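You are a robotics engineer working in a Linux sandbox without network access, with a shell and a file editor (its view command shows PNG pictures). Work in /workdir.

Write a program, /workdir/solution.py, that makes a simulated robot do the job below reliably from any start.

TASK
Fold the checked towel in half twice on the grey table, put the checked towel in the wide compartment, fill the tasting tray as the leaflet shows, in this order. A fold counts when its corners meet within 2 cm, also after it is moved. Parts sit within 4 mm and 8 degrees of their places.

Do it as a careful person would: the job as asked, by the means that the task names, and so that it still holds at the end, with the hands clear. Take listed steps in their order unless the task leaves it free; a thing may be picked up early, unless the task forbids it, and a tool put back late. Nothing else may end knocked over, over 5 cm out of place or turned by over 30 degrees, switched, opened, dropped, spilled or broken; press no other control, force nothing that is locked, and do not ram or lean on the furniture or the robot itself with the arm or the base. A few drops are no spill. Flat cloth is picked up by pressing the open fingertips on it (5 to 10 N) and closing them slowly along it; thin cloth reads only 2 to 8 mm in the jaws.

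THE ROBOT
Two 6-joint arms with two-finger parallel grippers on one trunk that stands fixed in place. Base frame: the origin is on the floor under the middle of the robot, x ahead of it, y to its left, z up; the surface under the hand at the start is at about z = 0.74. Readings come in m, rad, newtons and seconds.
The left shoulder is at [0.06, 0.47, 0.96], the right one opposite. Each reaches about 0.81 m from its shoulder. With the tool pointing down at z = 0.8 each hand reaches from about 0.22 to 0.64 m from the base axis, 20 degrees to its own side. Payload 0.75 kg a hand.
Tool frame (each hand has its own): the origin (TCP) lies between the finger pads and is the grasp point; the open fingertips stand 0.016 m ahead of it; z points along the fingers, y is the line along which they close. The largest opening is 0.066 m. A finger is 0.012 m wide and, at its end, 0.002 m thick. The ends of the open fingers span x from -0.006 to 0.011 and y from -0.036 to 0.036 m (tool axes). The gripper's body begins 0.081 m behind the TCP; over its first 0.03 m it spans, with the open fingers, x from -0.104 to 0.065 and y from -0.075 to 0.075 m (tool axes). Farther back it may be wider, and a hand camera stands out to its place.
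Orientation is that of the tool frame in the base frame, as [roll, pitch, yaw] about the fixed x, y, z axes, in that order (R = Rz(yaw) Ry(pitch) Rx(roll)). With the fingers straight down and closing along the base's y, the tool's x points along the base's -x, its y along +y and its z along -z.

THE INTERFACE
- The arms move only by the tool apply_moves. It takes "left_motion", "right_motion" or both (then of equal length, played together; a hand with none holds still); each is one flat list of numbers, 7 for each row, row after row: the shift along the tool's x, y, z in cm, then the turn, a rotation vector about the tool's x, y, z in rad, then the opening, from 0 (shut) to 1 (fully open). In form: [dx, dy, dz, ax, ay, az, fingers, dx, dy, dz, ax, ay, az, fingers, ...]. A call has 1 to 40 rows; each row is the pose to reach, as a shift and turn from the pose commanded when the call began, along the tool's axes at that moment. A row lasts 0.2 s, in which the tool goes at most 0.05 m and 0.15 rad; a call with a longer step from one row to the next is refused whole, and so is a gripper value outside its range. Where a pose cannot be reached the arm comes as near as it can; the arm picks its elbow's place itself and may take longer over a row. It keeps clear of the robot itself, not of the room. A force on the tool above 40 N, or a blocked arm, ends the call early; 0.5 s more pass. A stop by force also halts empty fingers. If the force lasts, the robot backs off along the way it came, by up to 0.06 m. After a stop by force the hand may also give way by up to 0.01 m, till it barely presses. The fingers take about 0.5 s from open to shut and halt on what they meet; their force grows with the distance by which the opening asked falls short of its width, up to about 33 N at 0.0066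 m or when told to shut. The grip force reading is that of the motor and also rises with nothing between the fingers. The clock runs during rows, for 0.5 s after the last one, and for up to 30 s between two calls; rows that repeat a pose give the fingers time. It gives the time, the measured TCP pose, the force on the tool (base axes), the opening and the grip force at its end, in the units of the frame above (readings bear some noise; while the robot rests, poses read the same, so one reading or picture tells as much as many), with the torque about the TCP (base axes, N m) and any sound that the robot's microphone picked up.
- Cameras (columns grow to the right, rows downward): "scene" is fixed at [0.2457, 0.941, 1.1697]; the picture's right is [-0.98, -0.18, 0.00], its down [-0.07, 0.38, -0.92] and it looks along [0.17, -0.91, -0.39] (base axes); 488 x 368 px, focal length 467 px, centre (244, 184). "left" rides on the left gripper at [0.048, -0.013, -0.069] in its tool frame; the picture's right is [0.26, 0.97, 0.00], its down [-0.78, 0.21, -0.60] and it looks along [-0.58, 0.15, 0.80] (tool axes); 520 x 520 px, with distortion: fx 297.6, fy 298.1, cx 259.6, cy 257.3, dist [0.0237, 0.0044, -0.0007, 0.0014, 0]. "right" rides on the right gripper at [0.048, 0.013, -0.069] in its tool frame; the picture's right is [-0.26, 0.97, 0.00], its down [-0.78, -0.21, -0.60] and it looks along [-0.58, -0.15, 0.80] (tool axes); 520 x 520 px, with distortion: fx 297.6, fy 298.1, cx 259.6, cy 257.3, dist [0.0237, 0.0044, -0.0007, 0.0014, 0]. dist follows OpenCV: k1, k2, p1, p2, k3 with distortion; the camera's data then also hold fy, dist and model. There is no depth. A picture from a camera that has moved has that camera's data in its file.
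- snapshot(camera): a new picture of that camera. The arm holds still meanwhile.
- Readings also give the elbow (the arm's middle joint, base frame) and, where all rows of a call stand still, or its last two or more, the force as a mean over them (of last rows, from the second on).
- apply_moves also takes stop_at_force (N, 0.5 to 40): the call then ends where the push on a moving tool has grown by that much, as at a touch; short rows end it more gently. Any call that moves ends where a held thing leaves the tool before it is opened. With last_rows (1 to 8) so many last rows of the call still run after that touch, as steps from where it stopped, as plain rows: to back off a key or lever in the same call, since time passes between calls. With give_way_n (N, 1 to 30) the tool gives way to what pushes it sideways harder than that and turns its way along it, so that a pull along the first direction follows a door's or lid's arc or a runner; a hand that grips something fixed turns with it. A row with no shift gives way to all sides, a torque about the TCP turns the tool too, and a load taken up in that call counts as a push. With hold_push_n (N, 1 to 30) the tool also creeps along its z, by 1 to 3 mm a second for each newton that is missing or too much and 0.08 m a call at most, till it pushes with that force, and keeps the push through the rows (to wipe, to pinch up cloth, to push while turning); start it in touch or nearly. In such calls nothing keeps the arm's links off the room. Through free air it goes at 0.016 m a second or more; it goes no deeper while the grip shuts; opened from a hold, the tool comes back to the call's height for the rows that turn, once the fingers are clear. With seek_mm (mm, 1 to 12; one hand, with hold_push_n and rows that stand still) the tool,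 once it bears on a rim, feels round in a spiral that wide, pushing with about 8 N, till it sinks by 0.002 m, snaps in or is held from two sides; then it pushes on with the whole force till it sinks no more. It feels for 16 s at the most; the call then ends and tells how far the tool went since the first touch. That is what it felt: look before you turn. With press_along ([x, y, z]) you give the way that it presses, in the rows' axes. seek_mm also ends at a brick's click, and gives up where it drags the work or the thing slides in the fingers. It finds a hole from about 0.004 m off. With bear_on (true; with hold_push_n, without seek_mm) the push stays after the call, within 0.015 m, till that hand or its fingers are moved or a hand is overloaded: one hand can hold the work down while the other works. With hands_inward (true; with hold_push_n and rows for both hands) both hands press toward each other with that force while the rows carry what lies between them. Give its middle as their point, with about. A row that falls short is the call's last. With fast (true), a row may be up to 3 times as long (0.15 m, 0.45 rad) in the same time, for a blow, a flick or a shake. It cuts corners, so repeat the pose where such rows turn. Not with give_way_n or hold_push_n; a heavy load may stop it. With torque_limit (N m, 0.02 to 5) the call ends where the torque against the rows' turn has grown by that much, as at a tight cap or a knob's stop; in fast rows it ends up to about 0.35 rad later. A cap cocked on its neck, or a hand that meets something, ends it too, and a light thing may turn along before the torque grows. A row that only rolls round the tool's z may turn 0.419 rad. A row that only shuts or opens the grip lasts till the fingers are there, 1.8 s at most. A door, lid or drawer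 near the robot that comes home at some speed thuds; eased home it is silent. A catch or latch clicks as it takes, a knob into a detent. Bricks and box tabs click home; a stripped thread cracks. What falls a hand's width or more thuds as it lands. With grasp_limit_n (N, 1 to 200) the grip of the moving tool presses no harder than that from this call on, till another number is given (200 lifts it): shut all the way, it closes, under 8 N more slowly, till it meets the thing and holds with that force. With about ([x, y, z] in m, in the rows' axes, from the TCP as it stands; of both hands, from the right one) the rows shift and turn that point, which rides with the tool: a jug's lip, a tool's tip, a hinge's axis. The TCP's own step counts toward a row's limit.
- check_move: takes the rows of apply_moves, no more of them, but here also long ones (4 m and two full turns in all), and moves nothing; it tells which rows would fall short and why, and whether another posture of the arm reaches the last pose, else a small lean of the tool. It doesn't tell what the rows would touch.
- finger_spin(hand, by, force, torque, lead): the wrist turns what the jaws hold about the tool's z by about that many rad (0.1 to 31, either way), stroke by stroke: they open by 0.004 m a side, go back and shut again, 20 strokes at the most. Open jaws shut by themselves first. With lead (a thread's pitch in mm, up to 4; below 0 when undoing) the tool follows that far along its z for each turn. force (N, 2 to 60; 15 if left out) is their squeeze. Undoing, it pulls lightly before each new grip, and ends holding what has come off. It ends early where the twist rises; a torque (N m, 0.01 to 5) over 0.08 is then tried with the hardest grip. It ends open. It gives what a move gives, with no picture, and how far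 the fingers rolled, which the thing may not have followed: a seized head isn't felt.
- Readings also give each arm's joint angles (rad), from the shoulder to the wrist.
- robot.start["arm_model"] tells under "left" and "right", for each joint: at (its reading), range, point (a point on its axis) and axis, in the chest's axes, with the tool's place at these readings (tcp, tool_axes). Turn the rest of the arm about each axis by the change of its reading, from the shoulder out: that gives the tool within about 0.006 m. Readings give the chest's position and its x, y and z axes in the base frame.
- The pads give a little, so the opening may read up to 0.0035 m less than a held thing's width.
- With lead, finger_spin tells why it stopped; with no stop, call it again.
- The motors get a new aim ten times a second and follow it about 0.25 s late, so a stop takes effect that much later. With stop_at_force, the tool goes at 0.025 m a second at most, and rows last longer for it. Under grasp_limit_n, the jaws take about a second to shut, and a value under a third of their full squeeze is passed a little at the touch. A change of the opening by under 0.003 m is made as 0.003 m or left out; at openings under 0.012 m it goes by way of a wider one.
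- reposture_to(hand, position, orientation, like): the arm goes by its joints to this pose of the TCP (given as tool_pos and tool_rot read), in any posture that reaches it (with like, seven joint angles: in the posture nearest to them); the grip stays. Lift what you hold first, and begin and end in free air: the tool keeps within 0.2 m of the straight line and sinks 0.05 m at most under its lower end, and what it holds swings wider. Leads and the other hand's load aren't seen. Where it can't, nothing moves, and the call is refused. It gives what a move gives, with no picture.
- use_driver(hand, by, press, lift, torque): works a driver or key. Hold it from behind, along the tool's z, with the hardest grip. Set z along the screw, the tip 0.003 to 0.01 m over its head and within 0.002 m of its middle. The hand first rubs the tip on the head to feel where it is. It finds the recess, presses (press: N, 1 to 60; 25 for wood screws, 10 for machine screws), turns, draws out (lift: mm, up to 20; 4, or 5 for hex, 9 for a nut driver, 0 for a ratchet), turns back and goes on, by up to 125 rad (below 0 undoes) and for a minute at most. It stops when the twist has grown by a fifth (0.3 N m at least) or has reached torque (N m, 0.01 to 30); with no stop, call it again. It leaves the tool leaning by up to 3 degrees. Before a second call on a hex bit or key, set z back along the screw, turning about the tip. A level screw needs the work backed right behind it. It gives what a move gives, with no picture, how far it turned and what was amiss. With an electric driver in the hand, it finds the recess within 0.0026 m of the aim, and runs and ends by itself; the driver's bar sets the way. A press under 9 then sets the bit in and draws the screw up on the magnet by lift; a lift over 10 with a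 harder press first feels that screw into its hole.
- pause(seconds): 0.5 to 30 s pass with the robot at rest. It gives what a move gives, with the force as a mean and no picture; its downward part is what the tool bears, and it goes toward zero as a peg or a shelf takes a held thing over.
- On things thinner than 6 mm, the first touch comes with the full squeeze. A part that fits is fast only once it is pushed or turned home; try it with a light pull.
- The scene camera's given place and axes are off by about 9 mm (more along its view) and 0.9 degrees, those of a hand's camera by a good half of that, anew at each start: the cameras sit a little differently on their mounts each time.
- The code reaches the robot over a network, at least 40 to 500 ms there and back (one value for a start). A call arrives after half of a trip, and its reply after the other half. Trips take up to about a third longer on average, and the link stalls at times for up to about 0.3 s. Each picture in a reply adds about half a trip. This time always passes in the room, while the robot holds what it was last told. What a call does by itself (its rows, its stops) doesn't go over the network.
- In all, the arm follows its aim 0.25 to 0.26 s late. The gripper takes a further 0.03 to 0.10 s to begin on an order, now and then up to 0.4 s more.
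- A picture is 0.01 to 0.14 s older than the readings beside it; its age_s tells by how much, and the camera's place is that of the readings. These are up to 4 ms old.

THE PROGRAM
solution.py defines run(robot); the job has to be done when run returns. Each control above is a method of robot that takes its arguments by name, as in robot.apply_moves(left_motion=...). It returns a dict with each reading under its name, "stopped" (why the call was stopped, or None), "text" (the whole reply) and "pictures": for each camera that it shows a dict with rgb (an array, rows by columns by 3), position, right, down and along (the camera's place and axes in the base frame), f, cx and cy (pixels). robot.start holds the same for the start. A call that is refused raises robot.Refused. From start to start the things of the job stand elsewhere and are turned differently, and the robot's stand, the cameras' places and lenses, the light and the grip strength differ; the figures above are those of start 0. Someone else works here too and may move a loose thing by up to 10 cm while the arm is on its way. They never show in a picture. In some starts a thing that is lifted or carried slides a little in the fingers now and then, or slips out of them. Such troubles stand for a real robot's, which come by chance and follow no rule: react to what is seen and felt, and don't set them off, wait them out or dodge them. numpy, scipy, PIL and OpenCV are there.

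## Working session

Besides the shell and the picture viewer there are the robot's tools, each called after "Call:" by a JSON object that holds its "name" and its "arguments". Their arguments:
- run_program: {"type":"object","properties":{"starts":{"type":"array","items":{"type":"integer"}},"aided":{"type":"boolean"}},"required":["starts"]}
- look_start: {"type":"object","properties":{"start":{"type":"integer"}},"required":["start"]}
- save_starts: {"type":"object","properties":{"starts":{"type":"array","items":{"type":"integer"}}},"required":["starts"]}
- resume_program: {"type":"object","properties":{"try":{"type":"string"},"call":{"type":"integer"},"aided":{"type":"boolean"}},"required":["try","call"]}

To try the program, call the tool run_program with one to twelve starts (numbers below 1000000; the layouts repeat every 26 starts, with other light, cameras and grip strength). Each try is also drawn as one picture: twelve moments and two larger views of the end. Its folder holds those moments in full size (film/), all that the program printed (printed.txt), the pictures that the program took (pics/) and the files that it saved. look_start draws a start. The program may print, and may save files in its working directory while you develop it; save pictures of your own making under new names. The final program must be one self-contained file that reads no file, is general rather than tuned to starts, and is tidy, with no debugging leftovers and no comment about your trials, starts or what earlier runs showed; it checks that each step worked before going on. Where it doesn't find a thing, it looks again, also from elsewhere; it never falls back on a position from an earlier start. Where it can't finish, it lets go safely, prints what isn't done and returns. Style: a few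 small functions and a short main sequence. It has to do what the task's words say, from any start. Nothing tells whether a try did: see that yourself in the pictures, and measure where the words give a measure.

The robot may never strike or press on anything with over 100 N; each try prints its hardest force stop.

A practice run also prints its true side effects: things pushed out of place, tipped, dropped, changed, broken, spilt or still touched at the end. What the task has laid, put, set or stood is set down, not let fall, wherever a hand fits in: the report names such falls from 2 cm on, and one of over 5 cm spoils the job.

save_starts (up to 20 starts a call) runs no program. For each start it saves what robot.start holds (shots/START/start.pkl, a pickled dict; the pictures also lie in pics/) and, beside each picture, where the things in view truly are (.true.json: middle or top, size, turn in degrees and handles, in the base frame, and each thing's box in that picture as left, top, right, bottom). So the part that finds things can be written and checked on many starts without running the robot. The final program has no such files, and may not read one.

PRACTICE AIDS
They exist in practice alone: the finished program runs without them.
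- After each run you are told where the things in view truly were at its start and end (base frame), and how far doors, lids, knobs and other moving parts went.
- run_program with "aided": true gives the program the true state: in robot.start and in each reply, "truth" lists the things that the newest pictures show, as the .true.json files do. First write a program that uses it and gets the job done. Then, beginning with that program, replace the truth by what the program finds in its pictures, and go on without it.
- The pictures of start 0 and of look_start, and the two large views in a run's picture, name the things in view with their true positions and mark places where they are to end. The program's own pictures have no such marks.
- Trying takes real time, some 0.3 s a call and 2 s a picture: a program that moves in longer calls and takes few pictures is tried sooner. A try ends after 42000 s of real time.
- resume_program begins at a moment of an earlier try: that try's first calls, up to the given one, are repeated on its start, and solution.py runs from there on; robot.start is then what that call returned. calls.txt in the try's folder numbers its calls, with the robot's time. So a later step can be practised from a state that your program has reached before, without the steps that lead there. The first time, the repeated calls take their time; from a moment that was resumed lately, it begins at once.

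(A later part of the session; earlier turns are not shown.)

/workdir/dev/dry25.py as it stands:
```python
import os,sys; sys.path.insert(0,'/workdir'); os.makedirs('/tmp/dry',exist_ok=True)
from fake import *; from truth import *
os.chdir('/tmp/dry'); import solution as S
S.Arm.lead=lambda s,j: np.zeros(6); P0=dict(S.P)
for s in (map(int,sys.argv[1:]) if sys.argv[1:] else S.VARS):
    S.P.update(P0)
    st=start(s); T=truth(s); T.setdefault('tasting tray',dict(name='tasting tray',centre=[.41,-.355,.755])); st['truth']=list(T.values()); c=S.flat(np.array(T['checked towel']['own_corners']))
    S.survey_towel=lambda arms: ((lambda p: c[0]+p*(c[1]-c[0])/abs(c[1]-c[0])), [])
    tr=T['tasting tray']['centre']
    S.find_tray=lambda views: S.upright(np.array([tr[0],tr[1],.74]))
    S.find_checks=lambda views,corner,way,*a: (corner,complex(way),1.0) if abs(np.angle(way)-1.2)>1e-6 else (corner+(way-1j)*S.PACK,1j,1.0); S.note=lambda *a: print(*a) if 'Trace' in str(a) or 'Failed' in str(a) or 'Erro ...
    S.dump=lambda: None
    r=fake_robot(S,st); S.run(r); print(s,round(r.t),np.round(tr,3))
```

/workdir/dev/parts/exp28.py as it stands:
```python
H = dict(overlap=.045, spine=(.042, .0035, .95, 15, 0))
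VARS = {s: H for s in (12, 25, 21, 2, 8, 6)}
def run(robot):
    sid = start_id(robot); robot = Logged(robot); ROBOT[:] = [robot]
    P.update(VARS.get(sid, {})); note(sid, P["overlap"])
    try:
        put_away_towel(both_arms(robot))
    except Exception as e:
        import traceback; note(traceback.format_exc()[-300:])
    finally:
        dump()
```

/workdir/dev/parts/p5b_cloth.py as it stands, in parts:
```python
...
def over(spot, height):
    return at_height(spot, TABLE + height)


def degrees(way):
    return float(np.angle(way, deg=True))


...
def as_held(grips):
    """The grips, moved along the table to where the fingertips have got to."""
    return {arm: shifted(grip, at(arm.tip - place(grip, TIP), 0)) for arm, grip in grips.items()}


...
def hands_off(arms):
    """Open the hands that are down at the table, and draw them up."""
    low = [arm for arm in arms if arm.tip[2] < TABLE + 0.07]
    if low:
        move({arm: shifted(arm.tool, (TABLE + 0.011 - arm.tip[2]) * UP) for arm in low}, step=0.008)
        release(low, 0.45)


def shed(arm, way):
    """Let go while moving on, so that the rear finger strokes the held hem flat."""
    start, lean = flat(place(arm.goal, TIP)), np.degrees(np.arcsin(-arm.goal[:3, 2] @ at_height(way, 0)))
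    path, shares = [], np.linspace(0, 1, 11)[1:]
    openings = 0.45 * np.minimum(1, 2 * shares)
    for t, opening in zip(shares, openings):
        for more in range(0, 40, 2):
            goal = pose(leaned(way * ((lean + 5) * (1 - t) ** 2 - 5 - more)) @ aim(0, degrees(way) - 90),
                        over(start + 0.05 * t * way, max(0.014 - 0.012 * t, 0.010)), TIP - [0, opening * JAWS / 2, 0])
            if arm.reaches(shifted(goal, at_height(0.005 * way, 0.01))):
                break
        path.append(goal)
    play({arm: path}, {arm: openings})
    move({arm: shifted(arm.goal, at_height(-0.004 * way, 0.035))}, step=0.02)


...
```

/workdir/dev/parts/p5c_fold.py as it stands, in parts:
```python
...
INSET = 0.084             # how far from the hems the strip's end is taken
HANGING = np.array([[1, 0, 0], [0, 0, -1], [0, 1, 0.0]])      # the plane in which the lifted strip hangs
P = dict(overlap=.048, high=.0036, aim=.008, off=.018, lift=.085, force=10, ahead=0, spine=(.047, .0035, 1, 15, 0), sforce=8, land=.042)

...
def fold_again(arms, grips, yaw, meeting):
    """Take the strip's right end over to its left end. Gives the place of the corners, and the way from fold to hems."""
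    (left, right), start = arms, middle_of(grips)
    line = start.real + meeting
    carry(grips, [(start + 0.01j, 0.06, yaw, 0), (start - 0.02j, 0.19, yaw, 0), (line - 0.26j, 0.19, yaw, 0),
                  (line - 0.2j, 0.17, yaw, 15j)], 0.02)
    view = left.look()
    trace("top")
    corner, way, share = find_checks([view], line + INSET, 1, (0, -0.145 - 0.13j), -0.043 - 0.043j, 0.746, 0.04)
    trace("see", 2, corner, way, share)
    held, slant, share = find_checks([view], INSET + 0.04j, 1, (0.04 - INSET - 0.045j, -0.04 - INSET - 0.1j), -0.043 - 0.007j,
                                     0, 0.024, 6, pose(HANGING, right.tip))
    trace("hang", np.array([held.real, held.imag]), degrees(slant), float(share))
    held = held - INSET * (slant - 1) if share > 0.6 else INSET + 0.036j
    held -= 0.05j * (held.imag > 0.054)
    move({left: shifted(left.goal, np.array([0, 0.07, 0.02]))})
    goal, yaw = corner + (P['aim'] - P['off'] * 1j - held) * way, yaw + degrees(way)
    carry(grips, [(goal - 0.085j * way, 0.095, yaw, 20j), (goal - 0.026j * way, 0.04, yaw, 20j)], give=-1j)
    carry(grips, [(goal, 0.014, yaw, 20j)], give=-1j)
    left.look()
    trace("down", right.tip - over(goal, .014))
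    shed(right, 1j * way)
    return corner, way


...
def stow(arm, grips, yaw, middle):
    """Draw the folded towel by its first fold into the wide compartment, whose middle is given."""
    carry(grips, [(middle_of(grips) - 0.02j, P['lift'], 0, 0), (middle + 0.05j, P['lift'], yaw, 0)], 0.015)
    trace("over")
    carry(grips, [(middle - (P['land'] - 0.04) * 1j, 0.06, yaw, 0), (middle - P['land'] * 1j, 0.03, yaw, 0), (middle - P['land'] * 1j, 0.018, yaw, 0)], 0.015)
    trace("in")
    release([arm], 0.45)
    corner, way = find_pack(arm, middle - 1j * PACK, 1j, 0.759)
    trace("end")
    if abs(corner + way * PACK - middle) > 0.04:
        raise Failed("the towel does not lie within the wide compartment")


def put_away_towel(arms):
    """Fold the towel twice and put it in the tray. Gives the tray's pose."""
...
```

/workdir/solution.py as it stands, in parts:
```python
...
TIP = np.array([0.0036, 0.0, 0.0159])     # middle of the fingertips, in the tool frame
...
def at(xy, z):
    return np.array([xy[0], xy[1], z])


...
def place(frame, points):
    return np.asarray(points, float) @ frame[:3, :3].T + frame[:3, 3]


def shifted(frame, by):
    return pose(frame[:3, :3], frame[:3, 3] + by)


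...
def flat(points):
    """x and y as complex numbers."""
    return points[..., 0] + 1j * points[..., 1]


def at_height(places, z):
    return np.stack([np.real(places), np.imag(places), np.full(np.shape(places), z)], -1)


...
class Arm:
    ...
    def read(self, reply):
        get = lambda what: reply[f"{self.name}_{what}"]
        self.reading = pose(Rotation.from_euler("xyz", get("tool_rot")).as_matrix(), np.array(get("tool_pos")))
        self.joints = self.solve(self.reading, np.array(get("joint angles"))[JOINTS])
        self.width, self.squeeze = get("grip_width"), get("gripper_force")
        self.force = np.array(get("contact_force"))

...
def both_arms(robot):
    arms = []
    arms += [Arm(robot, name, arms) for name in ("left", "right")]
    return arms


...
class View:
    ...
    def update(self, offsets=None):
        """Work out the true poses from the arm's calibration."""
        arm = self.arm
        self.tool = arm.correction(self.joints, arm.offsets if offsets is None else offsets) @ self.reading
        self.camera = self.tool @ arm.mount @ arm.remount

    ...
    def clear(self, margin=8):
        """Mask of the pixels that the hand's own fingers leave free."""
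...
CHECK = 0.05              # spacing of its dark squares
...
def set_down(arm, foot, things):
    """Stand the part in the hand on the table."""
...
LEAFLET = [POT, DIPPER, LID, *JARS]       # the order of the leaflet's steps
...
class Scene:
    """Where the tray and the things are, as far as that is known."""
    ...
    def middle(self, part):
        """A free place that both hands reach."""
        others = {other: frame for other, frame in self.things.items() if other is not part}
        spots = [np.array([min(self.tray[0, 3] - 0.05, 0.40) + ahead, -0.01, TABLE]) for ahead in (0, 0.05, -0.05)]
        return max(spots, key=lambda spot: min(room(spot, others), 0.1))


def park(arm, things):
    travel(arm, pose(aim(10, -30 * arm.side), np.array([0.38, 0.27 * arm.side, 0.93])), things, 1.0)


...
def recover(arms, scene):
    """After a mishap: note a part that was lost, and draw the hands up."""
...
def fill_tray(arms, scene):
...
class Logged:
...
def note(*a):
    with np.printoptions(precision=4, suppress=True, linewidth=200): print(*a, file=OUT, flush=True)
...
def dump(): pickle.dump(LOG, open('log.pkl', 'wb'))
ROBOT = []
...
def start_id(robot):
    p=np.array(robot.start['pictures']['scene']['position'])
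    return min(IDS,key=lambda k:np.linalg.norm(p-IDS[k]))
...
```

```bash
cd /workdir/dev
python3 - <<'E'
p='parts/p5c_fold.py'; s=open(p).read()
s=s.replace("P = dict(overlap=.048, high=.0036, aim=.008, off=.018, lift=.085, force=10, ahead=0, spine=(.047, .0035, 1, 15, 0), sforce=8, land=.042)",
"P = dict(overlap=.047, high=.0036, aim=.009, lift=.085, force=10, ahead=0, spine=(.046, .0035, 1, 15, 0), sforce=8, land=.042)")
s=s.replace("""    held = held - INSET * (slant - 1) if share > 0.6 else INSET + 0.036j
    held -= 0.05j * (held.imag > 0.054)
""","""    held = held - INSET * (slant - 1) if share > 0.6 else INSET + 0.033j
    flap = 0.0525 if 0.026 < held.imag < 0.041 else (held.imag - 0.004) % CHECK + 0.02
""")
s=s.replace("(P['aim'] - P['off'] * 1j - held) * way","(P['aim'] - held.real - flap * 1j) * way")
s=s.replace("[(goal, 0.014, yaw, 20j)]","[(goal, 0.0125, yaw, 20j)]")
s=s.replace("(middle - P['land'] * 1j, 0.018, yaw, 0)","(middle - P['land'] * 1j, 0.016, yaw, 0)")
open(p,'w').write(s)
p='parts/p5b_cloth.py'; s=open(p).read()
s=s.replace('''    """The grips, moved along the table to where the fingertips have got to."""
    return {arm: shifted(grip, at(arm.tip - place(grip, TIP), 0)) for arm, grip in grips.items()}''','''    """The grips, moved to where the fingertips have got to; heights then count from the table as it was felt."""
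    return {arm: shifted(grip, arm.tip - place(grip, TIP)) for arm, grip in grips.items()}''')
s=s.replace("""    start, lean = flat(place(arm.goal, TIP)), np.degrees(np.arcsin(-arm.goal[:3, 2] @ at_height(way, 0)))""","""    start, lean = place(arm.goal, TIP), np.degrees(np.arcsin(-arm.goal[:3, 2] @ at_height(way, 0)))""")
s=s.replace("over(start + 0.05 * t * way, max(0.014 - 0.012 * t, 0.010))","start + at_height(0.05 * t * way, -min(0.012 * t, 0.004))")
open(p,'w').write(s)
E
cat > parts/p9z_run.py <<'E'


# ---------------------------------------------------------------- the job

def give_up(arms, scene):
    """Put down whatever the hands hold, and take them clear."""
    try:
        if scene:
            recover(arms, scene)
            for arm in [arm for arm in arms if arm.load]:
                set_down(arm, scene.middle(arm.load), scene.things)
                park(arm, scene.things)
        else:
            hands_off(arms)
    except Failed as trouble:
        print("The hands could not be taken clear:", trouble)


def run(robot):
    arms, scene = both_arms(robot), None
    try:
        scene = Scene(put_away_towel(arms))
        fill_tray(arms, scene)
        park(arms[1], scene.things)
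    except Failed as trouble:
        give_up(arms, scene)
        undone = ["towel"] * (not scene) + [part.name for part in LEAFLET if not scene or part not in scene.seated]
        print(f"Stopped, as {trouble}. Not in the tray: {', '.join(undone) or 'nothing'}.")
E
cat > parts/exp30.py <<'E'
VARS = {s: dict(sforce=12) for s in (3, 9, 11, 14, 18, 20)}
final_run = run
def run(robot):
    sid = start_id(robot); robot = Logged(robot); ROBOT[:] = [robot]
    P.update(VARS.get(sid, {})); note(sid, P['sforce'])
    try:
        final_run(robot)
    except Exception as e:
        import traceback; note(traceback.format_exc()[-600:])
    finally:
        dump()
E
./build.sh devcloth.py exp28.py; timeout 500 python3 dry25.py | tail -2;  ./build.sh devcloth.py exp30.py; grep -n "^def \|^class " /workdir/solution.py | awk -F'[ (:]' '{print $3}' | sort | uniq -d; cat parts/exp23.py; cat parts/p6_parts.py parts/p7_tray.py
```

```text
8 103 [ 0.41  -0.355  0.755]
6 102 [ 0.51  -0.355  0.755]
run
trace
def run(robot):
    global settle, enter
    sid = start_id(robot); robot = Logged(robot); ROBOT[:] = [robot]
    arms = left, right = Arm(robot, 'left'), Arm(robot, 'right')
    note(sid, time.ctime()[11:19]); once = [1]; s0, e0 = settle, enter
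    def settle(arm, seat, within):
        if arm.load is DIPPER and sid in (13, 17) and once:
            once.pop(); note('INJECT'); return move({arm: holding(arm, shifted(seat, np.array([.012, 0, .014] if sid == 13 else [0, -.012, .014])))})
        s0(arm, seat, within)
    def enter(arm, mouth, depth):
        if arm.load is JARS[1] and sid in (5, 6) and once:
            once.pop(); note('INJECT'); mouth = shifted(mouth, np.array([.003, 0, 0] if sid == 5 else [-.002, .003, 0]))
        e0(arm, mouth, depth)
    try:
        sheet, views = survey_towel(arms); keep('calib', {a.name: (a.offsets, a.remount) for a in arms})
        scene = Scene(find_tray([v for v in views if v.arm is right]))
        fill_tray(arms, scene)
    except Exception as e:
        import traceback; note(traceback.format_exc()[-900:])
    finally:
        dump()


# ---------------------------------------------------------------- finding the parts

FULL, FRONT, BACK = (0, np.pi), (0, 1.2), (np.pi, 1.7)      # middle and half width of an arc, seen from the camera


class Part:
    """A round thing, made of upright cylinders (radius, from, to) and showing arcs (radius, height, which)."""

    def __init__(self, name, colour, cylinders, arcs, grip=None, sides=None):
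        self.name, self.colour, self.cylinders, self.arcs = name, colour, np.array(cylinders), arcs
        self.sides = cylinders if sides is None else sides
        self.body = self.cylinders[self.cylinders[:, 0] > 0.01]
        self.grip = grip          # how low the fingertips go to take it, and how wide it is there

    def edges(self, frame, eye):
        """Its edges as they appear from `eye`, with its foot at `frame`."""
        x, y, _ = place(np.linalg.inv(frame), eye)
        facing, edges = np.arctan2(y, x), []
        for radius, z, (middle, half) in self.arcs:
            edges.append(circle([0, 0, z], radius, facing + middle, half))
        for radius, low, high in self.sides:
            for angle in facing + np.arccos(min(radius / np.hypot(x, y), 0.9)) * np.array([-1, 1]):
                side = radius * np.cos(angle), radius * np.sin(angle)
                edges.append(segment(at(side, low + 0.003), at(side, high - 0.003), int((high - low) / 0.004)))
        return moved(frame, joined(edges))

    def cover(self, view, frame):
        """Mask of the pixels that it hides."""
        mask = np.zeros(view.rgb.shape[:2], np.uint8)
        for radius, low, high in self.cylinders:
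            points = place(frame, np.vstack([circle([0, 0, z], radius + 0.002)[0] for z in (low - 0.002, high + 0.002)]))
            if np.all((points - view.camera[:3, 3]) @ view.camera[:3, 2] > 0.01):
                cv2.fillConvexPoly(mask, cv2.convexHull(view.project(points).astype(np.int32)), 1)
        return mask > 0


def circle(centre, radius, middle=0.0, half=np.pi):
    count = int(half * (4 + 300 * radius))
    angles = middle + half * ((np.arange(count) + 0.5) * 2 / count - 1)
    cos, sin = np.cos(angles), np.sin(angles)
    return centre + radius * np.c_[cos, sin, 0 * cos], np.c_[-sin, cos, 0 * cos]


def jar(name, colour):
    return Part(name, colour, [(0.0218, 0, 0.05)], [(0.0209, 0.0503, FULL), (0.0212, 0.001, FRONT)], (0.029, 0.044),
                sides=[(0.0218, 0, 0.038)])


# colours: hue in degrees, its spread, least and greatest strength
GREEN, WOOD = (160, 38, 0.075, 9), (62, 8, 0.24, 0.62)
POT = Part("pot", GREEN, [(0.0287, 0, 0.06)], [(0.0261, 0.06, FULL), (0.0285, 0.06, BACK), (0.0285, 0.001, FRONT)],
           (0.033, 0.058))
LID = Part("lid", GREEN, [(0.029, 0.005, 0.008), (0.02, 0.008, 0.014), (0.013, 0.014, 0.026)],
           [(0.029, 0.007, (0, 2.4)), (0.013, 0.0255, FULL), (0.0076, 0.0255, FULL), (0.013, 0.0175, FRONT)],
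           (0.0185, 0.026), sides=[])
DIPPER = Part("dipper", WOOD, [(0.0105, 0, 0.03), (0.0043, 0.03, 0.088), (0.0058, 0.092, 0.115)],
              [(0.0045, 0.1145, BACK)], (0.094, 0.011), sides=[(0.0043, 0.033, 0.085), (0.0058, 0.093, 0.114)])
STAND = Part("dipper's stand", WOOD, [(0.024, 0, 0.005), (0.016, 0.005, 0.03), (0.005, 0.04, 0.12)],
             [(0.024, 0.0038, (0, 2.0)), (0.016, 0.0305, (0, 2.4))], (0.049, 0.009),
             sides=[(0.0043, 0.039, 0.091), (0.0058, 0.099, 0.12)])
BARE_STAND = Part("empty stand", WOOD, STAND.body, [])
JARS = [jar("pale jar", (77, 8, 0.3, 9)), jar("amber jar", (53, 9, 0.48, 9)), jar("dark jar", (38, 13, 0.11, 0.58))]
SURE = 0.45               # least score of an outline that counts as found


def tint(logs):
    """Red against green and yellow against blue, as complex numbers."""
    return logs @ np.array([1 + 0.5j, -1 + 0.5j, -1j], np.complex64)


def balance_white(arm, views):
    grid = table_grid((0.3, -0.2), (0.75, 0.5), TABLE, 0.01)
    arm.grey = complex(*np.median(np.vstack([
        tint(view.plan(grid, view.logs))[inside(view.clear(), view.project(grid))].view(np.float32).reshape(-1, 2)
        for view in views if view.arm is arm]), 0))


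def coloured(view, colour):
    """How well each pixel matches a colour, from 0 to 1."""
    hue, spread, least, most = colour
    tints = (tint(view.logs) - view.arm.grey) * np.exp(-1j * np.radians(hue))
    ramp = lambda ratio: np.clip(3 * ratio - 2, 0, 1)
    return (ramp(abs(tints) / least) * ramp(most / (abs(tints) + 1e-3))
            / (1 + (np.angle(tints, deg=True) / spread) ** 4)).astype(np.float32)


def outline_scores(views, part, feet):
    """How well the part's colour fills its outline, and only that, if it stands on each of these places."""
    images = [np.dstack([coloured(view, part.colour), np.ones(view.rgb.shape[:2], np.float32)]) * view.clear(3)[..., None]
              for view in views]
    radii, heights = np.repeat(part.body[:, 0], 2), part.body[:, 1:].ravel()
    likely = sum(view.plan(feet[:, None] + [[0.008, 0, heights.mean()], [-0.008, 0, heights.mean()]], image)
                 for view, image in zip(views, images))[..., 0].max(1) > 0.3
    scores, ways, total = np.zeros(len(feet)), np.exp(2j * np.pi * np.arange(14) / 14), 0
    for view, image in zip(views, images) if likely.any() else ():
        eye = view.camera[:3, 3]
        scales = (eye[2] - TABLE) / (eye[2] - feet[likely, 2:] - heights)
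        centres, sizes = flat(eye) + flat(feet[likely, None] - eye) * scales, radii * scales
        outermost = ((centres[..., None] / ways).real + sizes[..., None]).argmax(1)
        rim = np.take_along_axis(centres, outermost, 1) + np.take_along_axis(sizes, outermost, 1) * ways
        middle = rim.mean(1, keepdims=True)
        grid = at_height(np.hstack([middle + size * (rim - middle) for size in (0.5, 0.85, 1.2)]), TABLE)
        total = total + view.plan(grid, image).reshape(len(grid), 3, -1, 2).mean(2)
        scores[likely] = (total[..., 0] / (total[..., 1] + 0.15)) @ [0.4, 0.6, -0.9]
    return scores


def locate(views, parts, feet):
    """Those of the parts that the pictures show standing on one of these places, with their poses."""
    scores, found = {part: outline_scores(views, part, feet) for part in parts}, {}
    while scores:
        part = max(scores, key=lambda p: scores[p].max())
        own = scores.pop(part)
        if own.max() > SURE:
            found[part] = upright(feet[own.argmax()])
            scores = {other: score * (norm(feet - feet[own.argmax()]) > 0.04) for other, score in scores.items()}
    return found


def fit_part(view, part, frame, reach, lean=0.0, rise=0.0015, mask=None):
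    """The part's pose from its edges, within `reach` and `rise` of `frame`; and the share of them that fit."""
    mask, eye = view.clear(3) if mask is None else mask, view.camera[:3, 3]
    cell = norm(frame[:3, 3] - eye) / 150
    steps = lambda span: cell * np.arange(-int(max(span, 0) / cell), int(max(span, 0) / cell) + 1)
    shifts = np.stack(np.meshgrid(steps(reach), steps(reach), steps(2 * rise - 0.003)), -1).reshape(-1, 3)
    start = shifts[view.sweep(part.edges(frame, eye), shifts, mask, 1.5).argmax()]
    pivot = [0, 0, part.cylinders[-1, 2] / 2]
    posed = lambda five: pose(turn([*five[3:], 0]) @ frame[:3, :3], place(frame, pivot) + five[:3], pivot)
    five, share = view.fit(lambda five: part.edges(posed(five), eye), np.r_[start, 0, 0],
                           [0.003, 0.003, rise] + [lean + 1e-4] * 2, (6, 4, 3, 2), mask)
    return posed(five), share


# ---------------------------------------------------------------- finding the tray

# The tray's frame lies on the table under its middle, with the row of holes along x on its left.
BLOCK, FLOOR, ROW = 0.022, 0.008, 0.1001     # heights of the block with the holes and of their floor; y of the row
HOLES = [(0.1058, 0.0301), (0.0408, 0.0233), (-0.0252, 0.0233), (-0.0911, 0.0233)]      # x and radius
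LABELS = [0.008, -0.0582, -0.1243]           # x of the label before each jar's hole


def rectangle(low, high, z):
    corners = [at(corner, z) for corner in (low, (high[0], low[1]), high, (low[0], high[1]))]
    return [segment(one, other, int(norm(other - one) / 0.007)) for one, other in zip(corners, np.roll(corners, 1, 0))]


def tray_edges():
    edges = [circle([x, ROW, BLOCK], radius) for x, radius in HOLES] + rectangle((-0.145, 0.058), (0.145, 0.148), BLOCK)
    for x in LABELS:
        edges += rectangle((x - 0.0075, ROW - 0.0371), (x + 0.0075, ROW + 0.0371), BLOCK)
    return joined(edges)


def fit_tray(view, tray, reach, mask=None, spread=0.003):
    """The tray's pose from the edges of its block, within `reach` of the one given; and the share that fit."""
    mask, edges = view.clear(3) if mask is None else mask, tray_edges()
    shifts = table_grid((-reach, -reach), (reach + 1e-4, reach + 1e-4), 0, 0.001).reshape(-1, 3)
    start = shifts[view.sweep(moved(tray, edges), shifts, mask, 2.0).argmax()]
    pivot = np.array([np.clip(place(np.linalg.inv(tray), view.tool[:3, 3])[0], -0.1, 0.1), ROW, BLOCK])
    posed = lambda six: pose(turn(six[:3]) @ tray[:3, :3], place(tray, pivot) + six[3:], pivot)
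    six, share = view.fit(lambda six: moved(posed(six), edges), np.r_[0, 0, 0, start],
                          [spread, spread, 5 * spread, 0.003, 0.003, 0.002], (8, 6, 4, 3, 2), mask)
    return posed(six), share


def find_tray(views, least=0.55):
    """Search the table's right side for the tray."""
    wood = lambda view: coloured(view, (60, 22, 0.2, 9))
    grid = table_grid((0.1, -0.65), (0.85, 0.0), TABLE + BLOCK, 0.005)
    seen = [view.plan(grid, np.dstack([wood(view), np.ones_like(wood(view))]) * view.clear()[..., None]) for view in views]
    vote = (2 * sum(seen)[..., 0] - sum(seen)[..., 1]) / (sum(seen)[..., 1] + 0.1)
    best = (-np.inf,)
    for yaw in np.radians(np.arange(-15, 16, 1.5)):
        own = table_grid((-0.18, -0.18), (0.181, 0.181), 0, 0.005) @ turn(yaw * UP)
        beyond = np.maximum(abs(own[..., 0]) - 0.145, own[..., 1] - 0.148)
        model = np.where(beyond < 0, 1.0, -1.0) * (own[..., 1] > 0.06) * (beyond < 0.025)
        score = cv2.filter2D(vote, -1, model, borderType=cv2.BORDER_CONSTANT)
        best = max(best, (score.max(), pose(turn(yaw * UP), at(grid.reshape(-1, 3)[score.argmax()], TABLE))),
                   key=lambda pair: pair[0])
    row = place(best[1], tray_edges()[0])
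    shown = sorted(views, key=lambda view: -inside(view.clear(), view.project(row)).mean() / norm(view.camera[:3, 3] - row.mean(0)))
    tray, share = max((fit_tray(view, best[1], 0.012, spread=0.008) for view in shown[:3]), key=lambda pair: pair[1])
    if share < least:
        raise Failed("the tray is not to be seen")
    return levelled(tray, [0, ROW, BLOCK])


def levelled(frame, point):
    """The pose set level on the table, with its `point` staying over the same place."""
    yaw = np.arctan2(frame[1, 0], frame[0, 0])
    return pose(turn(yaw * UP), at(place(frame, point), TABLE + point[2]), point)
```

```bash
cd /workdir/dev; ls; wc -l parts/*.py lib.py ../solution.py
```

```text
ba_finger.pkl
ba_finger.py
ba_tray.pkl
ba_tray.py
bias23.py
build.sh
cal1.py
cal2.py
cal3.py
cal4.py
cal5.py
calall.py
calls.py
chk21.py
col0.py
col1.py
col2.py
dbg20.py
dbg21.py
dry10.py
dry11.py
dry12.py
dry14.py
dry21.py
dry22.py
dry24.py
dry25.py
dry7.py
dry9.py
edge0.py
fake.py
fits.py
fr.py
fr2.py
fric.pkl
fric.py
fric2.py
fric3.py
fric4.py
fric5.py
ft.py
ft2.py
ft3.npy
ft3.py
g1.py
geo.py
handshape.py
kin0.py
lastpics.py
lat0.py
lat1.py
lat2.py
lat3.py
lib.py
lid23.py
loc0.py
m.png
meet0.py
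meet1.py
mkid.py
mkstate.py
mkviews.py
mont.py
parts
pk0.py
pk1.py
pk2.py
prof0.py
reach7.py
rep.sh
rep2.py
replay.py
retrypics.py
roll.py
show.py
sim
st.py
stale.py
stale2.py
tagpics.py
tb0.py
tb1.py
toppics.py
tr.py
tray0.py
truth.py
views.pkl
vis0.py
vw.py
zoomparts.py
    57 parts/base0.py
    38 parts/cloth0.py
    62 parts/cloth1.py
    84 parts/cloth2.py
    77 parts/cloth3.py
    79 parts/cloth4.py
    81 parts/cloth5.py
    95 parts/cloth6.py
    15 parts/devcloth.py
    41 parts/devlog.py
    23 parts/exp1.py
    74 parts/exp10.py
    58 parts/exp11.py
    97 parts/exp12.py
    68 parts/exp13.py
    87 parts/exp14.py
    85 parts/exp15.py
    83 parts/exp16.py
    37 parts/exp2.py
    34 parts/exp21.py
    12 parts/exp22.py
    21 parts/exp23.py
    84 parts/exp24.py
    12 parts/exp25.py
    11 parts/exp26.py
    12 parts/exp27.py
    11 parts/exp28.py
    25 parts/exp3.py
    11 parts/exp30.py
    40 parts/exp4.py
    77 parts/exp5.py
    34 parts/exp6.py
    48 parts/exp7.py
    27 parts/exp8.py
    46 parts/exp9.py
     4 parts/ids.py
   242 parts/p1_arm.py
    87 parts/p1b_play.py
   290 parts/p2_view.py
    50 parts/p3_towel.py
    27 parts/p4_survey.py
    53 parts/p5_checks.py
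   127 parts/p5b_cloth.py
   160 parts/p5c_fold.py
   133 parts/p6_parts.py
    60 parts/p7_tray.py
   209 parts/p8_hands.py
   223 parts/p9_fill.py
    28 parts/p9z_run.py
    10 parts/state.py
  1689 lib.py
  1760 ../solution.py
  6898 total
```

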